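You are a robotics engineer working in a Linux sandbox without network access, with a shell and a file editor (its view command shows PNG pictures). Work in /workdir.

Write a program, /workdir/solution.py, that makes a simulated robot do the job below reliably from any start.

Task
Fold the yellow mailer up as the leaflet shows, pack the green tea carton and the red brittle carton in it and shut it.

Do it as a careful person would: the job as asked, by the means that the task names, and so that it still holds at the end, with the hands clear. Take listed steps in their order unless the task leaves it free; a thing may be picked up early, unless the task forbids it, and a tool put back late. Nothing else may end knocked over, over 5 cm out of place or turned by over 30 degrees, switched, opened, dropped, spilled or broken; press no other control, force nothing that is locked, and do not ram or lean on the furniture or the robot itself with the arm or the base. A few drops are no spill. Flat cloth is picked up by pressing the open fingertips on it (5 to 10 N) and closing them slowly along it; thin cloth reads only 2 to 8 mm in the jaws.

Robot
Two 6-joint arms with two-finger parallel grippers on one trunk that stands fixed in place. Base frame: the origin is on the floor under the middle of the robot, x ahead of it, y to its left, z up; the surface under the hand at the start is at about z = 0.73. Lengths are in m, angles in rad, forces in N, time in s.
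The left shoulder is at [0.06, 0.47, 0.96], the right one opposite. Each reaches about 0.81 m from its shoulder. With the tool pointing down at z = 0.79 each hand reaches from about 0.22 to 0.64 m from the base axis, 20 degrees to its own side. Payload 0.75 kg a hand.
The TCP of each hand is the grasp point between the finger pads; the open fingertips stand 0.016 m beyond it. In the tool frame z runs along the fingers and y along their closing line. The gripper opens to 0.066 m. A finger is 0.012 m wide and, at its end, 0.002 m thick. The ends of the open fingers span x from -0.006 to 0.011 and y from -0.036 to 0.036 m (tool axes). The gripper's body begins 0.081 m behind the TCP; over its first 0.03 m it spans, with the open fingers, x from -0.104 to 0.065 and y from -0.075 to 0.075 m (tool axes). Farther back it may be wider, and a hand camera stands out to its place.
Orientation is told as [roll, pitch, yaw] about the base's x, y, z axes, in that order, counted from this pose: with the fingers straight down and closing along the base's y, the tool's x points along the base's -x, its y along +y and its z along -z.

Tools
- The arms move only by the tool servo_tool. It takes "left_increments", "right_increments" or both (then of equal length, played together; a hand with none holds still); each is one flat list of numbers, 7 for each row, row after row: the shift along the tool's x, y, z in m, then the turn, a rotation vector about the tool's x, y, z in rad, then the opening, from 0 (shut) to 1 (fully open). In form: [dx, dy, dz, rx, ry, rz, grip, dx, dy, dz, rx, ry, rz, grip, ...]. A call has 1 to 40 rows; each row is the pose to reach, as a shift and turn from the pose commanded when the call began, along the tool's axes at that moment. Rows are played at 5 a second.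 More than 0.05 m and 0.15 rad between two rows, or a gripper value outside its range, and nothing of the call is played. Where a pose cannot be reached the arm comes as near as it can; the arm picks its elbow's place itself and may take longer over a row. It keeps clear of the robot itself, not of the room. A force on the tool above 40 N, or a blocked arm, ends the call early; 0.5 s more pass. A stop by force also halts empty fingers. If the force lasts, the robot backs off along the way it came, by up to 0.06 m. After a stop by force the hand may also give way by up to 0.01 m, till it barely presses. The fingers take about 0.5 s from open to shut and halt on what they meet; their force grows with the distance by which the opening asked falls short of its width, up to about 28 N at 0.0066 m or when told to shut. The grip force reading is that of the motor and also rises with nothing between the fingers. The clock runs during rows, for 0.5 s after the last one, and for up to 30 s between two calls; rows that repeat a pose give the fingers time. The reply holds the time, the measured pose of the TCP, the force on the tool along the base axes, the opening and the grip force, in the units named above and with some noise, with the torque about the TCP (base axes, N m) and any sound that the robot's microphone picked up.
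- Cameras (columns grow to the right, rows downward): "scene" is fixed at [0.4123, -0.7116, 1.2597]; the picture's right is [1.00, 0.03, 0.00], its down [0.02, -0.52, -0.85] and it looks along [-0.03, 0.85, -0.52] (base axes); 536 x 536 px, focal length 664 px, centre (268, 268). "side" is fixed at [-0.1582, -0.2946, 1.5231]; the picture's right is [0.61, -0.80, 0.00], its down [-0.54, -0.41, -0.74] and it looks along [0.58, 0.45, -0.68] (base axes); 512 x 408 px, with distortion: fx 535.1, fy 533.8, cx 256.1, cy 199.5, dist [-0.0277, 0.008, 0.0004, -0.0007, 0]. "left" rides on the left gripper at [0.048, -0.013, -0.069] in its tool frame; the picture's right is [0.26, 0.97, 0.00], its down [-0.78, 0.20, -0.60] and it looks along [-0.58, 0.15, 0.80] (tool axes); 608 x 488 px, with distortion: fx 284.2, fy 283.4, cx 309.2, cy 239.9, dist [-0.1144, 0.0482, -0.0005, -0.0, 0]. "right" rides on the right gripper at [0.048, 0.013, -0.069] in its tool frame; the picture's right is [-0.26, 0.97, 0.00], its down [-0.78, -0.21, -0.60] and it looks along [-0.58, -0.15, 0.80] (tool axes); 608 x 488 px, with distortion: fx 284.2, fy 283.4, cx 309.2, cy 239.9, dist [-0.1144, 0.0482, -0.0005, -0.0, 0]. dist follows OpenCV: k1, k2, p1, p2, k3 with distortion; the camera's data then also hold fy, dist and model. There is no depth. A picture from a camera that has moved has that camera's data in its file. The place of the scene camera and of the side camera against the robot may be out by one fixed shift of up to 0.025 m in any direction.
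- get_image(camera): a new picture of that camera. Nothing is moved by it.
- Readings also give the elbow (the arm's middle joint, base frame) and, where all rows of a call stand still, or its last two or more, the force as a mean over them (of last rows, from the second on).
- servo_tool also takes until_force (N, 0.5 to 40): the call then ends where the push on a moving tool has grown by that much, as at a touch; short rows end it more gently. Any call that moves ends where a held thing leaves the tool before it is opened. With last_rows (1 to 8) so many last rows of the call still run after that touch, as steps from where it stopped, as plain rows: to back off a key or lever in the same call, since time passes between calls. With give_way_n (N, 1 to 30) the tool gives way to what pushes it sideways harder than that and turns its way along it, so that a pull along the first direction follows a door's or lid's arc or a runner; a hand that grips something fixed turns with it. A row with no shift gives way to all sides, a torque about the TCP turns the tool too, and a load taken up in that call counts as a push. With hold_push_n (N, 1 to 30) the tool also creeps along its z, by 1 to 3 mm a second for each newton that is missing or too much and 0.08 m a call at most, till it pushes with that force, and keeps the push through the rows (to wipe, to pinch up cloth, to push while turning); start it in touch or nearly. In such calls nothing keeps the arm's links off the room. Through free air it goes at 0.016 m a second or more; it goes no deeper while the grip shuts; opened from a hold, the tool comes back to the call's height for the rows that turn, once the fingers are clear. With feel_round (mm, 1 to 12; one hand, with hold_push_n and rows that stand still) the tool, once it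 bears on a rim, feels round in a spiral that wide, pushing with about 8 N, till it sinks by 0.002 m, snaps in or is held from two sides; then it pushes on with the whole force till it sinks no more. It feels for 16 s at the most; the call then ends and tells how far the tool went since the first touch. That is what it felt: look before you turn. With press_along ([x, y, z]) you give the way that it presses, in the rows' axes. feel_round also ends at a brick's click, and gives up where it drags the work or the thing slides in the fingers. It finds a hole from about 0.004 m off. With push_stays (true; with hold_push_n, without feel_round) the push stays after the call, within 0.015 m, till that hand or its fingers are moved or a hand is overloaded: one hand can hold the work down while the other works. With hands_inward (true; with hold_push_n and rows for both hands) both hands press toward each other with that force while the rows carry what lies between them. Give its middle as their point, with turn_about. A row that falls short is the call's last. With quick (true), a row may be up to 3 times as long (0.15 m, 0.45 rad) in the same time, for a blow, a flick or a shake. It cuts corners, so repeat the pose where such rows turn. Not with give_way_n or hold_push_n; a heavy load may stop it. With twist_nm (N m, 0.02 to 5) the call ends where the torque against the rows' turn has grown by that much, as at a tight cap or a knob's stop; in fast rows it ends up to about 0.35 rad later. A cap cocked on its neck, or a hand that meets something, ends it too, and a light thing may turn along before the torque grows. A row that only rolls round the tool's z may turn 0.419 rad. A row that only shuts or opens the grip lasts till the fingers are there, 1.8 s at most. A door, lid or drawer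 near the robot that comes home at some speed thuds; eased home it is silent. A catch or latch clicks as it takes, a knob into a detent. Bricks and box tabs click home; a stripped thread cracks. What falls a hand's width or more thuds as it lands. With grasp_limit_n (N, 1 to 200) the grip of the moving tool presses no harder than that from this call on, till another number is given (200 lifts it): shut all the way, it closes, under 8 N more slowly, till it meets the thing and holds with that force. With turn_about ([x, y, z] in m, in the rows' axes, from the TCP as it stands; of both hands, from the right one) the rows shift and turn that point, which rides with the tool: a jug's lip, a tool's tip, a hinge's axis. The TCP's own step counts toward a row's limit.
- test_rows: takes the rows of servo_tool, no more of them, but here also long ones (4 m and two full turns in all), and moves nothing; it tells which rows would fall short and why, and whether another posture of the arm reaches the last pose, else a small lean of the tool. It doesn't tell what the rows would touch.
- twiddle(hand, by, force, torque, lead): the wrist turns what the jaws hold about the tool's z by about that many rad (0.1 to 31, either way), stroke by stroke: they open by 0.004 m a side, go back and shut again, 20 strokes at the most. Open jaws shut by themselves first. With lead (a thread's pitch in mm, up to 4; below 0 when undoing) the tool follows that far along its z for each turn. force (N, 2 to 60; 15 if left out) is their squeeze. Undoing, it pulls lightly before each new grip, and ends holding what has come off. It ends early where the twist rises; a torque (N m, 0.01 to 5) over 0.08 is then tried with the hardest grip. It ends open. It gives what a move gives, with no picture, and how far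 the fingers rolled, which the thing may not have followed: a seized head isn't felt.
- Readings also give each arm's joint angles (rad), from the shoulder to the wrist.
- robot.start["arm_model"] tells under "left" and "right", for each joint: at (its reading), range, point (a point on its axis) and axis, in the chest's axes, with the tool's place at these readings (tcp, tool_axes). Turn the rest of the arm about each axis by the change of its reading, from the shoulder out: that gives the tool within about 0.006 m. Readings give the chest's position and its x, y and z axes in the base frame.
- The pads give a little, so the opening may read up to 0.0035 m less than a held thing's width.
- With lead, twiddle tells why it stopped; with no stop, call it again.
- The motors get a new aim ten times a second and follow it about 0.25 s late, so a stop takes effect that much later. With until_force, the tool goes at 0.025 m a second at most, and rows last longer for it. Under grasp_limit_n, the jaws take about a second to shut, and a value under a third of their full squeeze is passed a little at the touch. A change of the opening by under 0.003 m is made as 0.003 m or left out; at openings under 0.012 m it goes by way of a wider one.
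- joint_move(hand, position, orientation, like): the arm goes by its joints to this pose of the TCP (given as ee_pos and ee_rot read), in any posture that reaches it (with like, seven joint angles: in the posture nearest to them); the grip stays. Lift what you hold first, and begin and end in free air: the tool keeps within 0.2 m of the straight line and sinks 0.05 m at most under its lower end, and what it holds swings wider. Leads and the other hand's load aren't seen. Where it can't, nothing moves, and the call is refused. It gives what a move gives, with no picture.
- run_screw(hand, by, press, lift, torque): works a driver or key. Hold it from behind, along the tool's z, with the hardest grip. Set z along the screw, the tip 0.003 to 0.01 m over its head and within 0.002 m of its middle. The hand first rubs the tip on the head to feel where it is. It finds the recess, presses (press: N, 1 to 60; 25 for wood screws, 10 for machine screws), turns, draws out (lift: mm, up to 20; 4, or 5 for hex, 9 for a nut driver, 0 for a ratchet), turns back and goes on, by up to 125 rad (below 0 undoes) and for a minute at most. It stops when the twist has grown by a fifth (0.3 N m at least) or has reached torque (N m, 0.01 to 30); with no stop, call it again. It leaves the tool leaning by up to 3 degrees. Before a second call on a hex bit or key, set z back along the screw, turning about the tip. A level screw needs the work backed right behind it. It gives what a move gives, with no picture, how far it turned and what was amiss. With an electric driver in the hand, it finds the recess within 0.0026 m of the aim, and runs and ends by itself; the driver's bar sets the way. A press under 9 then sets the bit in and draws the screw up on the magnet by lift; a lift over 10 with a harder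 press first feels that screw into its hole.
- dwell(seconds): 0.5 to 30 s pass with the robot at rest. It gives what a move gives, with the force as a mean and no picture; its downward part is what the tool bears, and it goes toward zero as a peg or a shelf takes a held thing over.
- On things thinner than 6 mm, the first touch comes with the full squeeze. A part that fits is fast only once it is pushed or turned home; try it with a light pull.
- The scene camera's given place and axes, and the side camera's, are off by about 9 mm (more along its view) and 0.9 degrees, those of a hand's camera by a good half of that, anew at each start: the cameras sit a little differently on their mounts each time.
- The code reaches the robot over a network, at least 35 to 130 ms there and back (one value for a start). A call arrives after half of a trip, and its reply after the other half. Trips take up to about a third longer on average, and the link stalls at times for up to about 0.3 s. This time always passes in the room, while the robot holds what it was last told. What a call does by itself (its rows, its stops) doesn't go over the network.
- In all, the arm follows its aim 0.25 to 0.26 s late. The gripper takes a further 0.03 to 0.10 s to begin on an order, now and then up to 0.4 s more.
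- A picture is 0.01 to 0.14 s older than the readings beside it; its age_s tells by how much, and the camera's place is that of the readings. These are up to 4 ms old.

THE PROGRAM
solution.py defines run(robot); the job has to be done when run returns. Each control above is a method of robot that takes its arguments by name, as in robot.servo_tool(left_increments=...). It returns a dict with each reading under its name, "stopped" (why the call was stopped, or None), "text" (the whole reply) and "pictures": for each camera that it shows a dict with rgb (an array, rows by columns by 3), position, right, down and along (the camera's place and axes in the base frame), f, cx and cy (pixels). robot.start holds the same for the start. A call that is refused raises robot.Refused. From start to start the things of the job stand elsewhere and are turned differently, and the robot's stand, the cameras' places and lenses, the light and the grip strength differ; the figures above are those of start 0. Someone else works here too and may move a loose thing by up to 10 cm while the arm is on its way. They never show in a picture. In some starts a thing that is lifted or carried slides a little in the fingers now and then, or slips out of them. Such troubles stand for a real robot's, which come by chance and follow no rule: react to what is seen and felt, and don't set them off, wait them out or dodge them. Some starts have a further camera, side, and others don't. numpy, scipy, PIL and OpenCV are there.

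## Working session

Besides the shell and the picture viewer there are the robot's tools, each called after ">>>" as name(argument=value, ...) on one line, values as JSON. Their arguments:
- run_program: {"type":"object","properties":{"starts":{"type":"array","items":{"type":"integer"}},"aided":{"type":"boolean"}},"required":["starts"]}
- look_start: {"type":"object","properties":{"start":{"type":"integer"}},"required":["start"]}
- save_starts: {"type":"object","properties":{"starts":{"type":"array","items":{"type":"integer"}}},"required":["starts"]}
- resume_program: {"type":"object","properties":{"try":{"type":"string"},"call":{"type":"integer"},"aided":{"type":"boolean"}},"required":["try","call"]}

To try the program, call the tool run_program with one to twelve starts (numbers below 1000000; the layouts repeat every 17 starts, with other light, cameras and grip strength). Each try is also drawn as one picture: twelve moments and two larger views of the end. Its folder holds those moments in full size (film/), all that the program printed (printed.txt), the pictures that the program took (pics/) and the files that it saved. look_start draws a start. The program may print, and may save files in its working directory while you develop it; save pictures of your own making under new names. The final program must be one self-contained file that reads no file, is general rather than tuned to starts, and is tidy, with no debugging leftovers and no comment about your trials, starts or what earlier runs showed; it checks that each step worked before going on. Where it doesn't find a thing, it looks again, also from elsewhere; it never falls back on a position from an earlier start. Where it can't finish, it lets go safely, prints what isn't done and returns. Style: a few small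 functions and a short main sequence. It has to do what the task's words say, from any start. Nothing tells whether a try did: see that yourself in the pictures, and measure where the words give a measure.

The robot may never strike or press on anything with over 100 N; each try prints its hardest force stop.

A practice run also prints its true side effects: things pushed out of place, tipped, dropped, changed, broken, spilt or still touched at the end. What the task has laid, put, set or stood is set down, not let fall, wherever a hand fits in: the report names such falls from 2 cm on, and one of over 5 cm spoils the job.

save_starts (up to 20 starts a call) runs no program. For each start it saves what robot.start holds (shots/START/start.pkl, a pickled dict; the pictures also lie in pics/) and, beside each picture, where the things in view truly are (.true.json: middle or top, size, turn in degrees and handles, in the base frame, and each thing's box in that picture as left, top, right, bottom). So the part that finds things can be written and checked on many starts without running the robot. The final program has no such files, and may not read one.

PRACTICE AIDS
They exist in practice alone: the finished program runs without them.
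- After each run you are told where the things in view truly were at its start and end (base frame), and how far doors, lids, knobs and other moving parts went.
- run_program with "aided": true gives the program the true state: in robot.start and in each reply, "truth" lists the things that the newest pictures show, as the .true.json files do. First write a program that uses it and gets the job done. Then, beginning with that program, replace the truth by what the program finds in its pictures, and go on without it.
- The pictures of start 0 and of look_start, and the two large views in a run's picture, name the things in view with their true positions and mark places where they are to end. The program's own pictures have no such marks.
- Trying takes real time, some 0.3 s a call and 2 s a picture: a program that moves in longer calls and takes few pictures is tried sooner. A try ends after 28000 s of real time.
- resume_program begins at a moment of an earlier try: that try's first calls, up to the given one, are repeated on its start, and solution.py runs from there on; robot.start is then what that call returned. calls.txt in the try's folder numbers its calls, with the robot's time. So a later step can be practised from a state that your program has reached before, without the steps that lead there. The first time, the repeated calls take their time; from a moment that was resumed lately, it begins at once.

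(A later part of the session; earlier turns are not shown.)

```bash
cd /workdir && wc -l runs/061_start113/solution.py; tail -40 runs/061_start113/solution.py; cut -c1-160 runs/061_start113/calls.txt | sed -n '380,400p'; cat runs/061_start113/printed.txt | head -30
```

```text
21 runs/061_start113/solution.py
import numpy as np
from scipy.spatial.transform import Rotation
def show(r, label):
    print(label, r['t'], r['stopped'], [l for l in r['text'].split('\n') if l and not l.startswith(('t:', 'left_', 'right_', 'chest', 'left joints', 'right joints'))])
    for s in ('left', 'right'): print('  ', s, r[s+'_ee_pos'], r[s+'_ee_rot'], r[s+'_contact_force'], r[s+'_moment'], r[s+'_width'], r[s+'_joint angles'])
def look(robot, cams):
    K = {}
    for c in cams:
        for t in robot.get_image(camera=c).get('truth', []): K[t['name']] = t
    print('   ', {n.replace('yellow mailer', 'm'): (t.get('now') if 'now' in t else (t['centre'], t['yaw'], t['tilt'])) for n, t in K.items() if n == 'yellow mailer' or 'lid' in n or 'tuck' in n or 'back wall' in n})
def run(robot):
    r = robot.start; show(r, 'start')
    look(robot, ('left', 'right', 'scene', 'side'))
    for dy, dz in ((12, 2), (13, 2), (25, 4), (20, 11), (20, 11), (20, 11)):
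        inc = {}
        for s, sign in (('left', 1), ('right', -1)):
            R = Rotation.from_euler('xyz', r[s+'_ee_rot']).as_matrix() @ np.diag([-1., 1, -1])
            inc[s+'_increments'] = [float(v) for v in R.T @ [0, sign*dy/1000, dz/1000]] + [0, 0, 0, .3]
        r = robot.servo_tool(**inc); show(r, f'step {dy}')
        look(robot, ('scene', 'side'))
        if r['stopped']: break
start 675.6 None []
   left [0.3131, 0.1275, 0.8266] [0.105, -1.196, -0.316] [2.0, -7.9, -4.9] [0.1, 0.16, -0.11] 0.0201 [1.342, 0.565, 0.0, 2.229, -1.85, 1.075, 2.742]
   right [0.3085, -0.0764, 0.8221] [0.049, -1.169, 0.08] [2.4, 9.1, -6.6] [-0.09, 0.17, 0.12] 0.0201 [1.393, 0.651, 0.0, 1.983, -1.635, 1.072, 2.608]
    {'m': ([0.352, 0.029, 0.733], -91.0, 2), 'm left lid wing': 87.9, 'm right lid wing': 87.9, 'm tuck flap': 55.0, 'm lid': 42.3, 'm back wall': 90.3}
step 12 677.2 None []
   left [0.3074, 0.1281, 0.8303] [0.077, -1.203, -0.319] [1.9, -14.1, -5.8] [0.06, 0.21, 0.03] 0.0213 [1.353, 0.546, 0.0, 2.262, -1.883, 1.077, 2.77]
   right [0.3022, -0.0782, 0.8279] [0.079, -1.182, 0.08] [0.3, 13.9, -6.7] [-0.1, -0.06, -0.03] 0.0213 [1.407, 0.628, 0.0, 2.021, -1.669, 1.075, 2.641]
    {'m': ([0.342, 0.028, 0.737], -91.0, 4), 'm left lid wing': 87.8, 'm right lid wing': 87.8, 'm tuck flap': 55.0, 'm lid': 42.3, 'm back wall': 90.3}
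step 13 678.9 None []
   left [0.3003, 0.1294, 0.8371] [0.037, -1.213, -0.319] [2.4, -21.2, -5.7] [-0.01, 0.25, 0.02] 0.0228 [1.365, 0.517, 0.0, 2.302, -1.923, 1.08, 2.803]
   right [0.2956, -0.0799, 0.8357] [0.115, -1.19, 0.08] [0.9, 21.4, -6.6] [0.02, -0.09, -0.09] 0.0228 [1.419, 0.593, 0.0, 2.065, -1.703, 1.072, 2.669]
    {'m': ([0.329, 0.027, 0.742], -91.0, 8), 'm left lid wing': 87.7, 'm right lid wing': 87.7, 'm tuck flap': 55.0, 'm lid': 42.2, 'm back wall': 90.3}
step 25 680.0 None []
   left [0.2885, 0.1299, 0.8488] [-0.032, -1.236, -0.323] [1.4, -36.3, -3.6] [-0.08, 0.26, 0.11] 0.0255 [1.386, 0.469, 0.0, 2.367, -1.995, 1.091, 2.857]
   right [0.2828, -0.0831, 0.8485] [0.175, -1.204, 0.086] [1.7, 36.4, -6.2] [0.02, -0.25, -0.21] 0.0255 [1.445, 0.538, 0.0, 2.14, -1.761, 1.07, 2.717]
    {'m': ([0.315, 0.025, 0.756], -91.0, 7), 'm left lid wing': 87.5, 'm right lid wing': 87.6, 'm tuck flap': 55.0, 'm lid': 42.1, 'm back wall': 90.3}
step 20 681.2 stopped in row 1 (right hand): the force on the tool passed its limit at 41 N (the readings are from after the stop); the commanded pose is now the measured one ['stops so far: 1, the hardest at 41 N', 'stopped in row 1 (right hand): the force on the tool passed its limit at 41 N (the readings are from after the stop); the commanded pose is now the measured one']
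   left [0.2804, 0.1274, 0.8567] [-0.056, -1.243, -0.339] [-2.3, 4.2, 3.5] [-0.06, -0.04, -0.03] 0.0201 [1.401, 0.438, 0.0, 2.391, -2.019, 1.091, 2.864]
   right [0.2784, -0.082, 0.8576] [0.219, -1.211, 0.07] [-0.6, -4.3, 4.7] [0.07, 0.1, -0.01] 0.035 [1.452, 0.506, 0.0, 2.164, -1.785, 1.068, 2.73]
    {'m': ([0.28, 0.029, 0.749], -93.0, 18), 'm left lid wing': 87.4, 'm right lid wing': 87.5, 'm tuck flap': 55.0, 'm lid': 39.6, 'm back wall': 90.3}
```

```bash
cd /workdir && grep -l "moved -11,32" runs/059_start*/log.txt; grep -n "def say" -A22 p/dev.py | head -60
```

```text
runs/059_start109/log.txt
29:def say(cell, label='', side=None):
30-    K = cell.robot.known; m = K.get('yellow mailer'); s = ''
31-    if side:
32-        a = cell.arms[side]; t = [.003, 0, .016]; p = apply(inv(cell.place) @ a.where(), t)*1000
33-        s = f"err {I(p - apply(inv(cell.place) @ a.forward(a.goal), t)*1000)} w{a.width*1000:.0f} F {I(cell.reply[side+'_contact_force'])}"
34-    ang = ' '.join(f"{short(n)}{'' if 'yellow mailer '+n in cell.robot.fresh else '?'} {K['yellow mailer '+n]['now']:.{int(abs(K['yellow mailer '+n]['now']) < 10)}f}" for n in CREASES if 'yellow mailer '+n in K and abs(K['yellow mailer '+n]['now'] - SAID.get(n, 0)) > 1.9 and not SAID.update({n: K['yellow mailer '+n]['now']}))
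35-    print(cell.robot.n, f"t{cell.reply['t']:.0f}", label, s, m and f"| {I(np.array(m['centre'][:2])*1000)} {m['yaw']+90:.0f}{' tilt %.0f' % m['tilt'] if m['tilt'] > .5 else ''} |", ang, flush=True)
36-def keep(cell, name):
37-    if 'dump' in dir(type(cell.robot.r)): return
38-    d = {k: v for k, v in cell.__dict__.items() if k not in ('robot', 'arms')}
39-    pickle.dump((d, {h: a.__dict__ for h, a in cell.arms.items()}, cell.robot.n, cell.robot.known), open(name + '.state', 'wb')); print('STATE', name, 'at call', cell.robot.n)
40-def back(robot, path):
41-    d, arms, n, known = pickle.load(open(path, 'rb')); cell = Cell.__new__(Cell); cell.__dict__.update(d); cell.arms = {}
42-    for h in arms: cell.arms[h] = Arm.__new__(Arm); cell.arms[h].__dict__.update(arms[h])
43-    cell.robot = Spy(robot, n); cell.robot.known = {**known, **cell.robot.known}
44-    return cell
45-
46-
47-def from_old(robot, path, n):
48-    d = pickle.load(open(path, 'rb')); st = pickle.load(open(f'/workdir/shots/{n}/start.pkl', 'rb'))
49-    class R: start = st
50-    cell = Cell(R); cell.robot = Spy(robot, d['n']); cell.reply = d['last']; cell.robot.note(d['last'])
51-    for h, a in cell.arms.items():
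--
74:def sayc(cell, carton, place):
75-    t = cell.robot.known.get(carton.name)
76-    print('    ', carton.name[:3], I(place[:3, 3]*1000), round(heading(place)), t and f"true {I(np.array(t['centre'])*1000)} {t['yaw']:.0f} tilt {t['tilt']:.0f}")
77-def contacts():
78-    import mujoco
79-    m, d = r.m, r.d; f = np.zeros(6); out = {}
80-    for i, (a, b) in enumerate(d.contact.geom):
81-        mujoco.mj_contactForce(m, d, i, f); k = m.geom(a).name + '/' + m.geom(b).name
82-        o = out.setdefault(k, [0, 0]); o[0] += f[0]; o[1] = o[1] + f[0]*apply(inv(cell.place), d.contact.pos[i])*1000
83-    print('   C', '; '.join(f"{'/'.join(short(n) if n in PANELS else n[:12] for n in k.split('/'))} {v[0]:.1f} @{I(v[1]/v[0])}" for k, v in out.items() if v[0] > .3 and not k.endswith('carton')))
84-def ghost(cell, side, k):
85-    "worst force that joint friction can feign at a pose, and joints"
86-    arm = cell.arms[side]
87-    try: q = arm.posture(k.pose)
88-    except Trouble: return 'X'
89-    A = np.linalg.inv(arm.chain(q)[1].T)[:3] * STIFFNESS * PLAY
90-    return f"{max(np.linalg.norm(A @ s) for s in product((1, -1), repeat=6)):.0f}N[{I(q*57.3)}]"
91-def dry(cell, step, *args):
92-    "plans a step without moving: smallest joint margin, least elbow bend and wrist bend of each arm"
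93-    import copy
94-    c = copy.copy(cell); c.arms = copy.deepcopy(cell.arms); c.angles = dict(cell.angles); J = {s: [] for s in SIDES}
95-    def move(carrying=False, options=None, **keys):
96-        for side, way in keys.items():
```

>>> run_program(starts=[113,91,109,123,124,125,126,127,128,129,130,131], aided=true)

```text
start 113: the program ran to its end; ended at 708 s after 342 calls; force stops 0; side effects: none; picture: runs/062_start113/film.png
truly, at the start (base frame, m): yellow mailer middle [0.36, 0.16, 0.731], turned -87.0 degrees; green tea carton middle [0.399, 0.466, 0.739], turned -153.0 degrees; yellow mailer inside top [0.364, 0.16, 0.733], turned -87.0 degrees; red brittle carton middle [0.463, -0.096, 0.738], turned 91.0 degrees; yellow mailer right front ear middle [0.278, 0.041, 0.731], turned to -0.0 degrees (shut 90.0, open 0.0); yellow mailer right outer wall middle [0.366, 0.034, 0.731], turned to -0.0 degrees (shut 90.0, open 0.0); yellow mailer right wall top middle [0.368, -0.002, 0.731], turned to 0.0 degrees (shut 90.0, open 0.0); yellow mailer right inner wall middle [0.37, -0.037, 0.731], turned to 0.0 degrees (shut 90.0, open 0.0); yellow mailer front wall middle [0.271, 0.155, 0.731], turned to 0.0 degrees (shut 90.0, open 0.0); yellow mailer right back ear middle [0.453, 0.049, 0.731], turned to 0.0 degrees (shut 90.0, open 0.0); yellow mailer back wall middle [0.449, 0.164, 0.731], turned to -0.0 degrees (shut 90.0, open 0.0); yellow mailer left front ear middle [0.267, 0.27, 0.731], turned to -0.0 degrees (shut 90.0, open 0.0); yellow mailer right lid wing middle [0.542, 0.063, 0.731], turned to 0.0 degrees (shut 90.0, open 0.0); yellow mailer left wall top middle [0.352, 0.322, 0.731], turned to 0.0 degrees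 (shut 90.0, open 0.0); yellow mailer left inner wall middle [0.35, 0.357, 0.731], turned to 0.0 degrees (shut 90.0, open 0.0); yellow mailer left outer wall middle [0.354, 0.286, 0.731], turned to -0.0 degrees (shut 90.0, open 0.0)
truly, at the end (base frame, m): yellow mailer middle [0.369, 0.029, 0.731], turned -88.0 degrees; yellow mailer right wall top middle [0.372, -0.061, 0.796], turned to 93.8 degrees (shut 90.0, open 0.0); yellow mailer left wall top middle [0.366, 0.119, 0.796], turned to 94.7 degrees (shut 90.0, open 0.0); yellow mailer right outer wall middle [0.372, -0.064, 0.764], turned to 89.6 degrees (shut 90.0, open 0.0); yellow mailer right lid wing middle [0.373, -0.053, 0.77], turned to 89.1 degrees (shut 90.0, open 0.0); yellow mailer left outer wall middle [0.366, 0.123, 0.764], turned to 89.6 degrees (shut 90.0, open 0.0); yellow mailer right inner wall middle [0.372, -0.057, 0.764], turned to 85.6 degrees (shut 90.0, open 0.0); yellow mailer left lid wing middle [0.367, 0.112, 0.77], turned to 89.0 degrees (shut 90.0, open 0.0); yellow mailer left inner wall middle [0.366, 0.116, 0.764], turned to 84.7 degrees (shut 90.0, open 0.0); banded mug middle [0.389, -0.325, 0.77], turned -174.0 degrees; yellow mailer lid middle [0.369, 0.029, 0.794], turned to 91.2 degrees (shut 90.0, open 0.0); banded cup middle [0.282, -0.324, 0.762], turned -174.0 degrees; yellow mailer tuck flap middle [0.315, 0.027, 0.763], turned to 88.4 degrees (shut 90.0, open 0.0); yellow mailer front wall middle [0.312, 0.027, 0.764], turned to 89.2 degrees (shut 90.0, open 0.0); yellow mailer back wall middle [0.425, 0.031, 0.764], turned to 91.2 degrees (shut 90.0, open 0.0); brass spoon middle [0.49, -0.32, 0.744], turned -90.0 degrees
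truly, parts that move: yellow mailer right front ear turns from 90 (shut) to 0 (open) degrees: -0 at the start, -54.1 to 152.3 on the way, 89.5 at the end; yellow mailer right outer wall turns from 90 (shut) to 0 (open) degrees: -0 at the start, -0 to 90.4 on the way, 89.6 at the end; yellow mailer right wall top turns from 90 (shut) to 0 (open) degrees: 0 at the start, -0.5 to 93.8 on the way, 93.8 at the end; yellow mailer right inner wall turns from 90 (shut) to 0 (open) degrees: 0 at the start, 0 to 109.3 on the way, 85.6 at the end; yellow mailer front wall turns from 90 (shut) to 0 (open) degrees: 0 at the start, 0 to 153.9 on the way, 89.2 at the end; yellow mailer right back ear turns from 90 (shut) to 0 (open) degrees: 0 at the start, -8.9 to 157.1 on the way, 89.5 at the end; yellow mailer back wall turns from 90 (shut) to 0 (open) degrees: -0 at the start, -0 to 140.5 on the way, 91.2 at the end; yellow mailer left front ear turns from 90 (shut) to 0 (open) degrees: -0 at the start, -54.1 to 152.9 on the way, 89.5 at the end

start 91: the program ran to its end; ended at 711 s after 380 calls; force stops 0; side effects: none; picture: runs/062_start91/film.png
truly, at the start (base frame, m): yellow mailer middle [0.368, 0.155, 0.731], turned -58.0 degrees; green tea carton middle [0.313, 0.524, 0.739], turned 59.0 degrees; yellow mailer inside top [0.371, 0.157, 0.733], turned -58.0 degrees; red brittle carton middle [0.352, -0.15, 0.738], turned 157.0 degrees; yellow mailer right front ear middle [0.355, 0.011, 0.731], turned to -0.0 degrees (shut 90.0, open 0.0); yellow mailer front wall middle [0.293, 0.108, 0.731], turned to 0.0 degrees (shut 90.0, open 0.0); yellow mailer right outer wall middle [0.435, 0.048, 0.731], turned to -0.0 degrees (shut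 90.0, open 0.0); yellow mailer right wall top middle [0.454, 0.018, 0.731], turned to 0.0 degrees (shut 90.0, open 0.0); yellow mailer left front ear middle [0.232, 0.206, 0.731], turned to -0.0 degrees (shut 90.0, open 0.0); yellow mailer right inner wall middle [0.473, -0.012, 0.731], turned to 0.0 degrees (shut 90.0, open 0.0); yellow mailer right back ear middle [0.503, 0.104, 0.731], turned to 0.0 degrees (shut 90.0, open 0.0); yellow mailer left outer wall middle [0.301, 0.262, 0.731], turned to -0.0 degrees (shut 90.0, open 0.0); yellow mailer back wall middle [0.443, 0.203, 0.731], turned to -0.0 degrees (shut 90.0, open 0.0); yellow mailer left wall top middle [0.282, 0.292, 0.731], turned to 0.0 degrees (shut 90.0, open 0.0); yellow mailer left inner wall middle [0.263, 0.322, 0.731], turned to 0.0 degrees (shut 90.0, open 0.0); banded cup middle [0.332, -0.274, 0.762], turned -174.0 degrees
truly, at the end (base frame, m): yellow mailer middle [0.361, 0.025, 0.731], turned -90.0 degrees; yellow mailer right wall top middle [0.362, -0.065, 0.796], turned to 93.2 degrees (shut 90.0, open 0.0); yellow mailer left wall top middle [0.36, 0.115, 0.796], turned to 94.7 degrees (shut 90.0, open 0.0); banded cup middle [0.332, -0.274, 0.762], turned -174.0 degrees; yellow mailer right outer wall middle [0.362, -0.068, 0.764], turned to 89.6 degrees (shut 90.0, open 0.0); yellow mailer left outer wall middle [0.36, 0.119, 0.764], turned to 89.6 degrees (shut 90.0, open 0.0); yellow mailer right lid wing middle [0.362, -0.057, 0.772], turned to 89.0 degrees (shut 90.0, open 0.0); yellow mailer left lid wing middle [0.36, 0.108, 0.772], turned to 89.0 degrees (shut 90.0, open 0.0); yellow mailer right inner wall middle [0.362, -0.061, 0.764], turned to 86.1 degrees (shut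 90.0, open 0.0); yellow mailer left inner wall middle [0.36, 0.112, 0.764], turned to 84.7 degrees (shut 90.0, open 0.0); banded mug middle [0.439, -0.274, 0.77], turned -174.0 degrees; yellow mailer lid middle [0.361, 0.025, 0.796], turned to 89.2 degrees (shut 90.0, open 0.0); cup tray middle [0.39, -0.32, 0.738], turned -90.0 degrees; banded cup middle [0.332, -0.366, 0.762], turned 177.0 degrees; yellow mailer tuck flap middle [0.307, 0.025, 0.767], turned to 90.4 degrees (shut 90.0, open 0.0); banded mug middle [0.439, -0.366, 0.77], turned 177.0 degrees
truly, parts that move: yellow mailer right front ear turns from 90 (shut) to 0 (open) degrees: -0 at the start, -27.9 to 149.2 on the way, 89.5 at the end; yellow mailer front wall turns from 90 (shut) to 0 (open) degrees: 0 at the start, 0 to 147 on the way, 89.2 at the end; yellow mailer right outer wall turns from 90 (shut) to 0 (open) degrees: -0 at the start, -0 to 90.4 on the way, 89.6 at the end; yellow mailer right wall top turns from 90 (shut) to 0 (open) degrees: 0 at the start, -0.6 to 93.3 on the way, 93.2 at the end; yellow mailer left front ear turns from 90 (shut) to 0 (open) degrees: -0 at the start, -27.9 to 152.4 on the way, 89.5 at the end; yellow mailer right inner wall turns from 90 (shut) to 0 (open) degrees: 0 at the start, 0 to 106.4 on the way, 86.1 at the end; yellow mailer right back ear turns from 90 (shut) to 0 (open) degrees: 0 at the start, -5.7 to 157.5 on the way, 89.5 at the end; yellow mailer left outer wall turns from 90 (shut) to 0 (open) degrees: -0 at the start, -0.4 to 90.4 on the way, 89.6 at the end

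start 109: the program ran to its end; ended at 684 s after 345 calls; force stops 0; side effects: none; picture: runs/062_start109/film.png
truly, at the start (base frame, m): yellow mailer middle [0.402, 0.142, 0.731], turned -75.0 degrees; green tea carton middle [0.455, 0.463, 0.739], turned 60.0 degrees; yellow mailer inside top [0.406, 0.143, 0.733], turned -75.0 degrees; red brittle carton middle [0.383, -0.189, 0.738], turned -31.0 degrees; yellow mailer right front ear middle [0.348, 0.008, 0.731], turned to -0.0 degrees (shut 90.0, open 0.0); yellow mailer front wall middle [0.317, 0.118, 0.731], turned to 0.0 degrees (shut 90.0, open 0.0); yellow mailer right outer wall middle [0.436, 0.02, 0.731], turned to -0.0 degrees (shut 90.0, open 0.0); yellow mailer right wall top middle [0.445, -0.014, 0.731], turned to 0.0 degrees (shut 90.0, open 0.0); yellow mailer right inner wall middle [0.455, -0.048, 0.731], turned to 0.0 degrees (shut 90.0, open 0.0); yellow mailer right back ear middle [0.517, 0.054, 0.731], turned to 0.0 degrees (shut 90.0, open 0.0); yellow mailer left inner wall middle [0.35, 0.332, 0.731], turned to 0.0 degrees (shut 90.0, open 0.0); yellow mailer left front ear middle [0.287, 0.229, 0.731], turned to -0.0 degrees (shut 90.0, open 0.0); yellow mailer left wall top middle [0.359, 0.298, 0.731], turned to 0.0 degrees (shut 90.0, open 0.0); yellow mailer left outer wall middle [0.369, 0.263, 0.731], turned to -0.0 degrees (shut 90.0, open 0.0); yellow mailer back wall middle [0.488, 0.166, 0.731], turned to -0.0 degrees (shut 90.0, open 0.0); banded cup middle [0.382, -0.324, 0.762], turned -174.0 degrees
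truly, at the end (base frame, m): yellow mailer right wall top middle [0.369, -0.06, 0.796], turned to 94.1 degrees (shut 90.0, open 0.0); yellow mailer left wall top middle [0.366, 0.12, 0.796], turned to 94.8 degrees (shut 90.0, open 0.0); yellow mailer right outer wall middle [0.369, -0.064, 0.764], turned to 89.6 degrees (shut 90.0, open 0.0); yellow mailer right lid wing middle [0.37, -0.052, 0.771], turned to 89.0 degrees (shut 90.0, open 0.0); yellow mailer left outer wall middle [0.366, 0.123, 0.764], turned to 89.6 degrees (shut 90.0, open 0.0); yellow mailer left lid wing middle [0.367, 0.112, 0.771], turned to 89.0 degrees (shut 90.0, open 0.0); yellow mailer right inner wall middle [0.369, -0.056, 0.764], turned to 85.2 degrees (shut 90.0, open 0.0); yellow mailer left inner wall middle [0.367, 0.116, 0.764], turned to 84.6 degrees (shut 90.0, open 0.0); banded cup middle [0.382, -0.324, 0.762], turned -174.0 degrees; yellow mailer lid middle [0.368, 0.03, 0.795], turned to 90.1 degrees (shut 90.0, open 0.0); banded mug middle [0.489, -0.324, 0.77], turned -174.0 degrees; yellow mailer tuck flap middle [0.314, 0.029, 0.765], turned to 89.6 degrees (shut 90.0, open 0.0); yellow mailer front wall middle [0.311, 0.029, 0.764], turned to 89.2 degrees (shut 90.0, open 0.0); yellow mailer back wall middle [0.424, 0.031, 0.764], turned to 91.2 degrees (shut 90.0, open 0.0); cup tray middle [0.44, -0.37, 0.738], turned -90.0 degrees; banded cup middle [0.382, -0.416, 0.762], turned 177.0 degrees
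truly, parts that move: yellow mailer right front ear turns from 90 (shut) to 0 (open) degrees: -0 at the start, -34.3 to 145.7 on the way, 89.5 at the end; yellow mailer front wall turns from 90 (shut) to 0 (open) degrees: 0 at the start, 0 to 148.6 on the way, 89.2 at the end; yellow mailer right outer wall turns from 90 (shut) to 0 (open) degrees: -0 at the start, -0 to 90.4 on the way, 89.6 at the end; yellow mailer right wall top turns from 90 (shut) to 0 (open) degrees: 0 at the start, -0.5 to 94.1 on the way, 94.1 at the end; yellow mailer right inner wall turns from 90 (shut) to 0 (open) degrees: 0 at the start, 0 to 107.7 on the way, 85.2 at the end; yellow mailer right back ear turns from 90 (shut) to 0 (open) degrees: 0 at the start, -8.6 to 158.7 on the way, 89.5 at the end; yellow mailer left inner wall turns from 90 (shut) to 0 (open) degrees: 0 at the start, 0 to 108.3 on the way, 84.6 at the end; yellow mailer left front ear turns from 90 (shut) to 0 (open) degrees: -0 at the start, -34.3 to 153.9 on the way, 89.5 at the end

start 123: the program ran to its end; ended at 660 s after 315 calls; force stops 0; side effects: none; picture: runs/062_start123/film.png
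truly, at the start (base frame, m): yellow mailer middle [0.328, 0.17, 0.731], turned -83.0 degrees; green tea carton middle [0.412, 0.495, 0.739], turned 140.0 degrees; yellow mailer inside top [0.332, 0.171, 0.733], turned -83.0 degrees; red brittle carton middle [0.463, -0.147, 0.738], turned -22.0 degrees; yellow mailer right wall top middle [0.346, 0.01, 0.731], turned to 0.0 degrees (shut 90.0, open 0.0); yellow mailer right front ear middle [0.254, 0.046, 0.731], turned to -0.0 degrees (shut 90.0, open 0.0); yellow mailer right inner wall middle [0.35, -0.025, 0.731], turned to 0.0 degrees (shut 90.0, open 0.0); yellow mailer right outer wall middle [0.342, 0.045, 0.731], turned to -0.0 degrees (shut 90.0, open 0.0); yellow mailer left inner wall middle [0.305, 0.366, 0.731], turned to 0.0 degrees (shut 90.0, open 0.0); yellow mailer left back ear middle [0.402, 0.295, 0.731], turned to 0.0 degrees (shut 90.0, open 0.0); yellow mailer left wall top middle [0.309, 0.331, 0.731], turned to 0.0 degrees (shut 90.0, open 0.0); yellow mailer left outer wall middle [0.314, 0.296, 0.731], turned to -0.0 degrees (shut 90.0, open 0.0); yellow mailer left lid wing middle [0.491, 0.296, 0.731], turned to -0.0 degrees (shut 90.0, open 0.0); yellow mailer right back ear middle [0.428, 0.066, 0.731], turned to 0.0 degrees (shut 90.0, open 0.0); yellow mailer front wall middle [0.24, 0.16, 0.731], turned to 0.0 degrees (shut 90.0, open 0.0); yellow mailer left front ear middle [0.228, 0.275, 0.731], turned to -0.0 degrees (shut 90.0, open 0.0)
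truly, at the end (base frame, m): yellow mailer middle [0.369, 0.028, 0.731], turned -90.0 degrees; yellow mailer right wall top middle [0.369, -0.062, 0.796], turned to 93.4 degrees (shut 90.0, open 0.0); yellow mailer left wall top middle [0.369, 0.118, 0.796], turned to 94.4 degrees (shut 90.0, open 0.0); yellow mailer right outer wall middle [0.369, -0.065, 0.764], turned to 89.6 degrees (shut 90.0, open 0.0); yellow mailer right lid wing middle [0.37, -0.054, 0.771], turned to 89.0 degrees (shut 90.0, open 0.0); yellow mailer left outer wall middle [0.369, 0.122, 0.764], turned to 89.6 degrees (shut 90.0, open 0.0); yellow mailer left lid wing middle [0.37, 0.111, 0.771], turned to 89.0 degrees (shut 90.0, open 0.0); yellow mailer right inner wall middle [0.369, -0.058, 0.764], turned to 85.9 degrees (shut 90.0, open 0.0); yellow mailer left inner wall middle [0.369, 0.115, 0.764], turned to 84.9 degrees (shut 90.0, open 0.0); banded mug middle [0.389, -0.325, 0.77], turned -174.0 degrees; yellow mailer lid middle [0.369, 0.028, 0.795], turned to 90.0 degrees (shut 90.0, open 0.0); yellow mailer tuck flap middle [0.315, 0.028, 0.765], turned to 89.7 degrees (shut 90.0, open 0.0); yellow mailer front wall middle [0.312, 0.028, 0.764], turned to 89.2 degrees (shut 90.0, open 0.0); yellow mailer back wall middle [0.425, 0.028, 0.764], turned to 91.2 degrees (shut 90.0, open 0.0); brass spoon middle [0.49, -0.32, 0.744], turned -90.0 degrees; cup tray middle [0.34, -0.37, 0.738], turned -90.0 degrees
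truly, parts that move: yellow mailer right wall top turns from 90 (shut) to 0 (open) degrees: 0 at the start, -0.4 to 93.5 on the way, 93.4 at the end; yellow mailer right front ear turns from 90 (shut) to 0 (open) degrees: -0 at the start, -34.9 to 149 on the way, 89.5 at the end; yellow mailer right inner wall turns from 90 (shut) to 0 (open) degrees: 0 at the start, 0 to 109.5 on the way, 85.9 at the end; yellow mailer right outer wall turns from 90 (shut) to 0 (open) degrees: -0 at the start, -0 to 90.4 on the way, 89.6 at the end; yellow mailer left inner wall turns from 90 (shut) to 0 (open) degrees: 0 at the start, 0 to 109.8 on the way, 84.9 at the end; yellow mailer left back ear turns from 90 (shut) to 0 (open) degrees: 0 at the start, -4.9 to 155.2 on the way, 89.5 at the end; yellow mailer left wall top turns from 90 (shut) to 0 (open) degrees: 0 at the start, 0 to 95.9 on the way, 94.4 at the end; yellow mailer left outer wall turns from 90 (shut) to 0 (open) degrees: -0 at the start, -0.4 to 90.4 on the way, 89.6 at the end

start 124: the program ran to its end; ended at 707 s after 364 calls; force stops 0; side effects: none; picture: runs/062_start124/film.png
truly, at the start (base frame, m): yellow mailer middle [0.274, 0.15, 0.731], turned -122.0 degrees; green tea carton middle [0.24, 0.523, 0.739], turned 169.0 degrees; yellow mailer inside top [0.278, 0.148, 0.733], turned -122.0 degrees; red brittle carton middle [0.299, -0.122, 0.738], turned 178.0 degrees; yellow mailer right back ear middle [0.287, 0.006, 0.731], turned to 0.0 degrees (shut 90.0, open 0.0); yellow mailer right outer wall middle [0.207, 0.043, 0.731], turned to -0.0 degrees (shut 90.0, open 0.0); yellow mailer back wall middle [0.35, 0.102, 0.731], turned to -0.0 degrees (shut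 90.0, open 0.0); yellow mailer right wall top middle [0.188, 0.013, 0.731], turned to 0.0 degrees (shut 90.0, open 0.0); yellow mailer right lid wing middle [0.368, -0.034, 0.731], turned to 0.0 degrees (shut 90.0, open 0.0); yellow mailer right inner wall middle [0.17, -0.017, 0.731], turned to 0.0 degrees (shut 90.0, open 0.0); yellow mailer lid middle [0.424, 0.056, 0.731], turned to -0.0 degrees (shut 90.0, open 0.0); yellow mailer front wall middle [0.199, 0.197, 0.731], turned to 0.0 degrees (shut 90.0, open 0.0); yellow mailer left back ear middle [0.41, 0.201, 0.731], turned to 0.0 degrees (shut 90.0, open 0.0); yellow mailer tuck flap middle [0.495, 0.011, 0.731], turned to -0.0 degrees (shut 90.0, open 0.0); yellow mailer left outer wall middle [0.341, 0.256, 0.731], turned to -0.0 degrees (shut 90.0, open 0.0); yellow mailer left lid wing middle [0.48, 0.146, 0.731], turned to -0.0 degrees (shut 90.0, open 0.0)
truly, at the end (base frame, m): yellow mailer middle [0.365, 0.029, 0.732], turned -91.0 degrees; yellow mailer right wall top middle [0.364, -0.062, 0.796], turned to 93.5 degrees (shut 90.0, open 0.0); yellow mailer left wall top middle [0.365, 0.119, 0.796], turned to 94.8 degrees (shut 90.0, open 0.0); banded mug middle [0.339, -0.274, 0.77], turned -174.0 degrees; yellow mailer right outer wall middle [0.364, -0.065, 0.764], turned to 89.6 degrees (shut 90.0, open 0.0); yellow mailer left outer wall middle [0.365, 0.122, 0.764], turned to 89.6 degrees (shut 90.0, open 0.0); yellow mailer right lid wing middle [0.365, -0.054, 0.771], turned to 89.0 degrees (shut 90.0, open 0.0); yellow mailer left lid wing middle [0.366, 0.111, 0.771], turned to 89.0 degrees (shut 90.0, open 0.0); yellow mailer right inner wall middle [0.364, -0.058, 0.764], turned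 to 85.9 degrees (shut 90.0, open 0.0); yellow mailer left inner wall middle [0.365, 0.115, 0.764], turned to 84.6 degrees (shut 90.0, open 0.0); banded cup middle [0.232, -0.274, 0.762], turned -174.0 degrees; brass spoon middle [0.44, -0.27, 0.744], turned -90.0 degrees; yellow mailer lid middle [0.365, 0.029, 0.795], turned to 90.8 degrees (shut 90.0, open 0.0); spoon rest middle [0.461, -0.271, 0.735], turned -90.0 degrees; brass spoon middle [0.482, -0.27, 0.744], turned -90.0 degrees; banded mug middle [0.339, -0.366, 0.77], turned 177.0 degrees
truly, parts that move: yellow mailer right back ear turns from 90 (shut) to 0 (open) degrees: 0 at the start, -5.3 to 158.3 on the way, 89.5 at the end; yellow mailer right outer wall turns from 90 (shut) to 0 (open) degrees: -0 at the start, -0 to 90.4 on the way, 89.6 at the end; yellow mailer back wall turns from 90 (shut) to 0 (open) degrees: -0 at the start, -0 to 138.3 on the way, 91.2 at the end; yellow mailer right wall top turns from 90 (shut) to 0 (open) degrees: 0 at the start, -0.4 to 93.5 on the way, 93.5 at the end; yellow mailer right lid wing turns from 90 (shut) to 0 (open) degrees: 0 at the start, -19.3 to 96.7 on the way, 89 at the end; yellow mailer right inner wall turns from 90 (shut) to 0 (open) degrees: 0 at the start, 0 to 108.6 on the way, 85.9 at the end; yellow mailer lid turns from 90 (shut) to 0 (open) degrees: -0 at the start, -6.5 to 90.8 on the way, 90.8 at the end; yellow mailer front wall turns from 90 (shut) to 0 (open) degrees: 0 at the start, 0 to 151.1 on the way, 89.2 at the end

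start 125: the program ran to its end; ended at 668 s after 326 calls; force stops 0; side effects: none; picture: runs/062_start125/film.png
truly, at the start (base frame, m): yellow mailer middle [0.368, 0.155, 0.731], turned -58.0 degrees; green tea carton middle [0.313, 0.523, 0.739], turned 59.0 degrees; yellow mailer inside top [0.371, 0.157, 0.733], turned -58.0 degrees; red brittle carton middle [0.352, -0.151, 0.738], turned 157.0 degrees; yellow mailer left lid wing middle [0.461, 0.339, 0.731], turned to -0.0 degrees (shut 90.0, open 0.0); yellow mailer left back ear middle [0.381, 0.299, 0.731], turned to 0.0 degrees (shut 90.0, open 0.0); yellow mailer left inner wall middle [0.263, 0.322, 0.731], turned to 0.0 degrees (shut 90.0, open 0.0); yellow mailer left wall top middle [0.282, 0.292, 0.731], turned to 0.0 degrees (shut 90.0, open 0.0); yellow mailer left outer wall middle [0.301, 0.261, 0.731], turned to -0.0 degrees (shut 90.0, open 0.0); yellow mailer lid middle [0.517, 0.249, 0.731], turned to -0.0 degrees (shut 90.0, open 0.0); yellow mailer right front ear middle [0.355, 0.011, 0.731], turned to -0.0 degrees (shut 90.0, open 0.0); yellow mailer back wall middle [0.443, 0.202, 0.731], turned to -0.0 degrees (shut 90.0, open 0.0); yellow mailer front wall middle [0.293, 0.108, 0.731], turned to 0.0 degrees (shut 90.0, open 0.0); yellow mailer tuck flap middle [0.588, 0.293, 0.731], turned to -0.0 degrees (shut 90.0, open 0.0); yellow mailer left front ear middle [0.232, 0.206, 0.731], turned to -0.0 degrees (shut 90.0, open 0.0); yellow mailer right outer wall middle [0.435, 0.048, 0.731], turned to -0.0 degrees (shut 90.0, open 0.0)
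truly, at the end (base frame, m): yellow mailer middle [0.365, 0.026, 0.731], turned -92.0 degrees; yellow mailer left wall top middle [0.369, 0.116, 0.796], turned to 94.7 degrees (shut 90.0, open 0.0); yellow mailer right wall top middle [0.362, -0.064, 0.796], turned to 93.1 degrees (shut 90.0, open 0.0); banded cup middle [0.332, -0.274, 0.762], turned -174.0 degrees; yellow mailer left outer wall middle [0.369, 0.119, 0.764], turned to 89.6 degrees (shut 90.0, open 0.0); yellow mailer right outer wall middle [0.362, -0.068, 0.764], turned to 89.6 degrees (shut 90.0, open 0.0); yellow mailer left lid wing middle [0.369, 0.108, 0.772], turned to 89.0 degrees (shut 90.0, open 0.0); yellow mailer right lid wing middle [0.362, -0.056, 0.772], turned to 89.0 degrees (shut 90.0, open 0.0); yellow mailer left inner wall middle [0.369, 0.112, 0.764], turned to 84.7 degrees (shut 90.0, open 0.0); yellow mailer right inner wall middle [0.362, -0.06, 0.764], turned to 86.2 degrees (shut 90.0, open 0.0); banded mug middle [0.439, -0.275, 0.77], turned -174.0 degrees; yellow mailer lid middle [0.366, 0.026, 0.796], turned to 89.4 degrees (shut 90.0, open 0.0); cup tray middle [0.39, -0.32, 0.738], turned -90.0 degrees; banded cup middle [0.332, -0.367, 0.762], turned 177.0 degrees; yellow mailer tuck flap middle [0.311, 0.028, 0.766], turned to 90.2 degrees (shut 90.0, open 0.0); yellow mailer front wall middle [0.308, 0.028, 0.764], turned to 89.2 degrees (shut 90.0, open 0.0)
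truly, parts that move: yellow mailer left lid wing turns from 90 (shut) to 0 (open) degrees: -0 at the start, -25.3 to 94.3 on the way, 89 at the end; yellow mailer left back ear turns from 90 (shut) to 0 (open) degrees: 0 at the start, -3.2 to 159.2 on the way, 89.5 at the end; yellow mailer left inner wall turns from 90 (shut) to 0 (open) degrees: 0 at the start, 0 to 108.9 on the way, 84.7 at the end; yellow mailer left wall top turns from 90 (shut) to 0 (open) degrees: 0 at the start, 0 to 96 on the way, 94.7 at the end; yellow mailer left outer wall turns from 90 (shut) to 0 (open) degrees: -0 at the start, -0.4 to 90.4 on the way, 89.6 at the end; yellow mailer lid turns from 90 (shut) to 0 (open) degrees: -0 at the start, -5.9 to 89.4 on the way, 89.4 at the end; yellow mailer right front ear turns from 90 (shut) to 0 (open) degrees: -0 at the start, -27.9 to 147.4 on the way, 89.5 at the end; yellow mailer back wall turns from 90 (shut) to 0 (open) degrees: -0 at the start, -0 to 136.9 on the way, 91.2 at the end

start 126: the program ran to its end; ended at 728 s after 385 calls; force stops 0; side effects: none; picture: runs/062_start126/film.png
truly, at the start (base frame, m): yellow mailer middle [0.402, 0.142, 0.731], turned -75.0 degrees; green tea carton middle [0.455, 0.463, 0.739], turned 60.0 degrees; yellow mailer inside top [0.406, 0.143, 0.733], turned -75.0 degrees; red brittle carton middle [0.383, -0.189, 0.738], turned -31.0 degrees; yellow mailer right front ear middle [0.348, 0.008, 0.731], turned to -0.0 degrees (shut 90.0, open 0.0); yellow mailer right wall top middle [0.445, -0.014, 0.731], turned to 0.0 degrees (shut 90.0, open 0.0); yellow mailer right outer wall middle [0.436, 0.02, 0.731], turned to -0.0 degrees (shut 90.0, open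 0.0); yellow mailer front wall middle [0.317, 0.118, 0.731], turned to 0.0 degrees (shut 90.0, open 0.0); yellow mailer right inner wall middle [0.455, -0.048, 0.731], turned to 0.0 degrees (shut 90.0, open 0.0); yellow mailer left outer wall middle [0.369, 0.263, 0.731], turned to -0.0 degrees (shut 90.0, open 0.0); yellow mailer left wall top middle [0.359, 0.298, 0.731], turned to 0.0 degrees (shut 90.0, open 0.0); yellow mailer left inner wall middle [0.35, 0.332, 0.731], turned to 0.0 degrees (shut 90.0, open 0.0); yellow mailer right back ear middle [0.517, 0.054, 0.731], turned to 0.0 degrees (shut 90.0, open 0.0); yellow mailer left front ear middle [0.287, 0.229, 0.731], turned to -0.0 degrees (shut 90.0, open 0.0); yellow mailer left back ear middle [0.456, 0.276, 0.731], turned to 0.0 degrees (shut 90.0, open 0.0); banded cup middle [0.382, -0.324, 0.762], turned -174.0 degrees
truly, at the end (base frame, m): yellow mailer middle [0.372, 0.033, 0.732], turned -89.0 degrees; yellow mailer left wall top middle [0.37, 0.123, 0.796], turned to 94.9 degrees (shut 90.0, open 0.0); yellow mailer right wall top middle [0.374, -0.057, 0.796], turned to 92.7 degrees (shut 90.0, open 0.0); yellow mailer left outer wall middle [0.37, 0.127, 0.764], turned to 89.6 degrees (shut 90.0, open 0.0); yellow mailer left lid wing middle [0.37, 0.115, 0.772], turned to 89.0 degrees (shut 90.0, open 0.0); yellow mailer right outer wall middle [0.374, -0.06, 0.764], turned to 89.6 degrees (shut 90.0, open 0.0); yellow mailer right lid wing middle [0.374, -0.049, 0.772], turned to 89.0 degrees (shut 90.0, open 0.0); yellow mailer left inner wall middle [0.37, 0.119, 0.764], turned to 84.5 degrees (shut 90.0, open 0.0); yellow mailer right inner wall middle [0.374, -0.053, 0.764],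 turned to 86.6 degrees (shut 90.0, open 0.0); banded cup middle [0.382, -0.324, 0.762], turned -174.0 degrees; yellow mailer lid middle [0.372, 0.033, 0.796], turned to 89.5 degrees (shut 90.0, open 0.0); banded mug middle [0.489, -0.324, 0.77], turned -174.0 degrees; yellow mailer tuck flap middle [0.318, 0.032, 0.766], turned to 90.1 degrees (shut 90.0, open 0.0); yellow mailer front wall middle [0.315, 0.032, 0.764], turned to 89.2 degrees (shut 90.0, open 0.0); yellow mailer back wall middle [0.428, 0.034, 0.764], turned to 91.2 degrees (shut 90.0, open 0.0); cup tray middle [0.44, -0.37, 0.738], turned -90.0 degrees
truly, parts that move: yellow mailer right front ear turns from 90 (shut) to 0 (open) degrees: -0 at the start, -36.1 to 151.4 on the way, 89.5 at the end; yellow mailer right wall top turns from 90 (shut) to 0 (open) degrees: 0 at the start, -0.5 to 92.8 on the way, 92.7 at the end; yellow mailer right outer wall turns from 90 (shut) to 0 (open) degrees: -0 at the start, -0 to 90.4 on the way, 89.6 at the end; yellow mailer front wall turns from 90 (shut) to 0 (open) degrees: 0 at the start, 0 to 149.1 on the way, 89.2 at the end; yellow mailer right inner wall turns from 90 (shut) to 0 (open) degrees: 0 at the start, 0 to 110.1 on the way, 86.6 at the end; yellow mailer left outer wall turns from 90 (shut) to 0 (open) degrees: -0 at the start, -0 to 90.4 on the way, 89.6 at the end; yellow mailer left wall top turns from 90 (shut) to 0 (open) degrees: 0 at the start, 0 to 96 on the way, 94.9 at the end; yellow mailer left inner wall turns from 90 (shut) to 0 (open) degrees: 0 at the start, 0 to 101.8 on the way, 84.5 at the end

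start 127: the program ran to its end; ended at 673 s after 306 calls; force stops 0; side effects: none; picture: runs/062_start127/film.png
truly, at the start (base frame, m): yellow mailer middle [0.325, 0.131, 0.731], turned -118.0 degrees; green tea carton middle [0.439, 0.429, 0.739], turned 14.0 degrees; yellow mailer inside top [0.329, 0.129, 0.733], turned -118.0 degrees; red brittle carton middle [0.325, -0.198, 0.738], turned 170.0 degrees; yellow mailer right outer wall middle [0.267, 0.019, 0.731], turned to -0.0 degrees (shut 90.0, open 0.0); yellow mailer right wall top middle [0.25, -0.013, 0.731], turned to 0.0 degrees (shut 90.0, open 0.0); yellow mailer right back ear middle [0.35, -0.012, 0.731], turned to 0.0 degrees (shut 90.0, open 0.0); yellow mailer right inner wall middle [0.234, -0.044, 0.731], turned to 0.0 degrees (shut 90.0, open 0.0); yellow mailer right front ear middle [0.194, 0.07, 0.731], turned to -0.0 degrees (shut 90.0, open 0.0); yellow mailer back wall middle [0.404, 0.089, 0.731], turned to -0.0 degrees (shut 90.0, open 0.0); yellow mailer right lid wing middle [0.433, -0.045, 0.731], turned to 0.0 degrees (shut 90.0, open 0.0); yellow mailer left inner wall middle [0.417, 0.305, 0.731], turned to 0.0 degrees (shut 90.0, open 0.0); yellow mailer front wall middle [0.247, 0.172, 0.731], turned to 0.0 degrees (shut 90.0, open 0.0); yellow mailer left wall top middle [0.401, 0.274, 0.731], turned to 0.0 degrees (shut 90.0, open 0.0); yellow mailer left outer wall middle [0.384, 0.242, 0.731], turned to -0.0 degrees (shut 90.0, open 0.0); yellow mailer lid middle [0.482, 0.049, 0.731], turned to -0.0 degrees (shut 90.0, open 0.0)
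truly, at the end (base frame, m): yellow mailer middle [0.364, 0.029, 0.732], turned -89.0 degrees; green tea carton middle [0.356, 0.035, 0.743], turned 89.0 degrees; yellow mailer inside top [0.368, 0.029, 0.733], turned -89.0 degrees; red brittle carton middle [0.349, 0.031, 0.761], turned -90.0 degrees; yellow mailer right wall top middle [0.365, -0.061, 0.796], turned to 93.1 degrees (shut 90.0, open 0.0); yellow mailer left wall top middle [0.362, 0.119, 0.796], turned to 94.8 degrees (shut 90.0, open 0.0); yellow mailer right outer wall middle [0.365, -0.065, 0.764], turned to 89.6 degrees (shut 90.0, open 0.0); yellow mailer left outer wall middle [0.362, 0.122, 0.764], turned to 89.6 degrees (shut 90.0, open 0.0); yellow mailer right lid wing middle [0.366, -0.053, 0.771], turned to 89.0 degrees (shut 90.0, open 0.0); yellow mailer left lid wing middle [0.363, 0.111, 0.771], turned to 89.0 degrees (shut 90.0, open 0.0); yellow mailer right inner wall middle [0.365, -0.057, 0.764], turned to 86.3 degrees (shut 90.0, open 0.0); yellow mailer left front ear middle [0.33, 0.118, 0.763], turned to 89.5 degrees (shut 90.0, open 0.0); yellow mailer left inner wall middle [0.362, 0.115, 0.764], turned to 84.6 degrees (shut 90.0, open 0.0); yellow mailer left back ear middle [0.392, 0.12, 0.762], turned to 89.5 degrees (shut 90.0, open 0.0); yellow mailer right back ear middle [0.396, -0.06, 0.762], turned to 89.5 degrees (shut 90.0, open 0.0); banded mug middle [0.389, -0.325, 0.77], turned -174.0 degrees
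truly, parts that move: yellow mailer right outer wall turns from 90 (shut) to 0 (open) degrees: -0 at the start, -0 to 90.4 on the way, 89.6 at the end; yellow mailer right wall top turns from 90 (shut) to 0 (open) degrees: 0 at the start, -0.5 to 93.1 on the way, 93.1 at the end; yellow mailer right back ear turns from 90 (shut) to 0 (open) degrees: 0 at the start, -10.8 to 156.1 on the way, 89.5 at the end; yellow mailer right inner wall turns from 90 (shut) to 0 (open) degrees: 0 at the start, 0 to 110.2 on the way, 86.3 at the end; yellow mailer right front ear turns from 90 (shut) to 0 (open) degrees: -0 at the start, -33.8 to 147.8 on the way, 89.5 at the end; yellow mailer back wall turns from 90 (shut) to 0 (open) degrees: -0 at the start, -0 to 141.4 on the way, 91.2 at the end; yellow mailer right lid wing turns from 90 (shut) to 0 (open) degrees: 0 at the start, -19.7 to 94.6 on the way, 89 at the end; yellow mailer left inner wall turns from 90 (shut) to 0 (open) degrees: 0 at the start, 0 to 108 on the way, 84.6 at the end

start 128: the program ran to its end; ended at 659 s after 325 calls; force stops 0; side effects: none; picture: runs/062_start128/film.png
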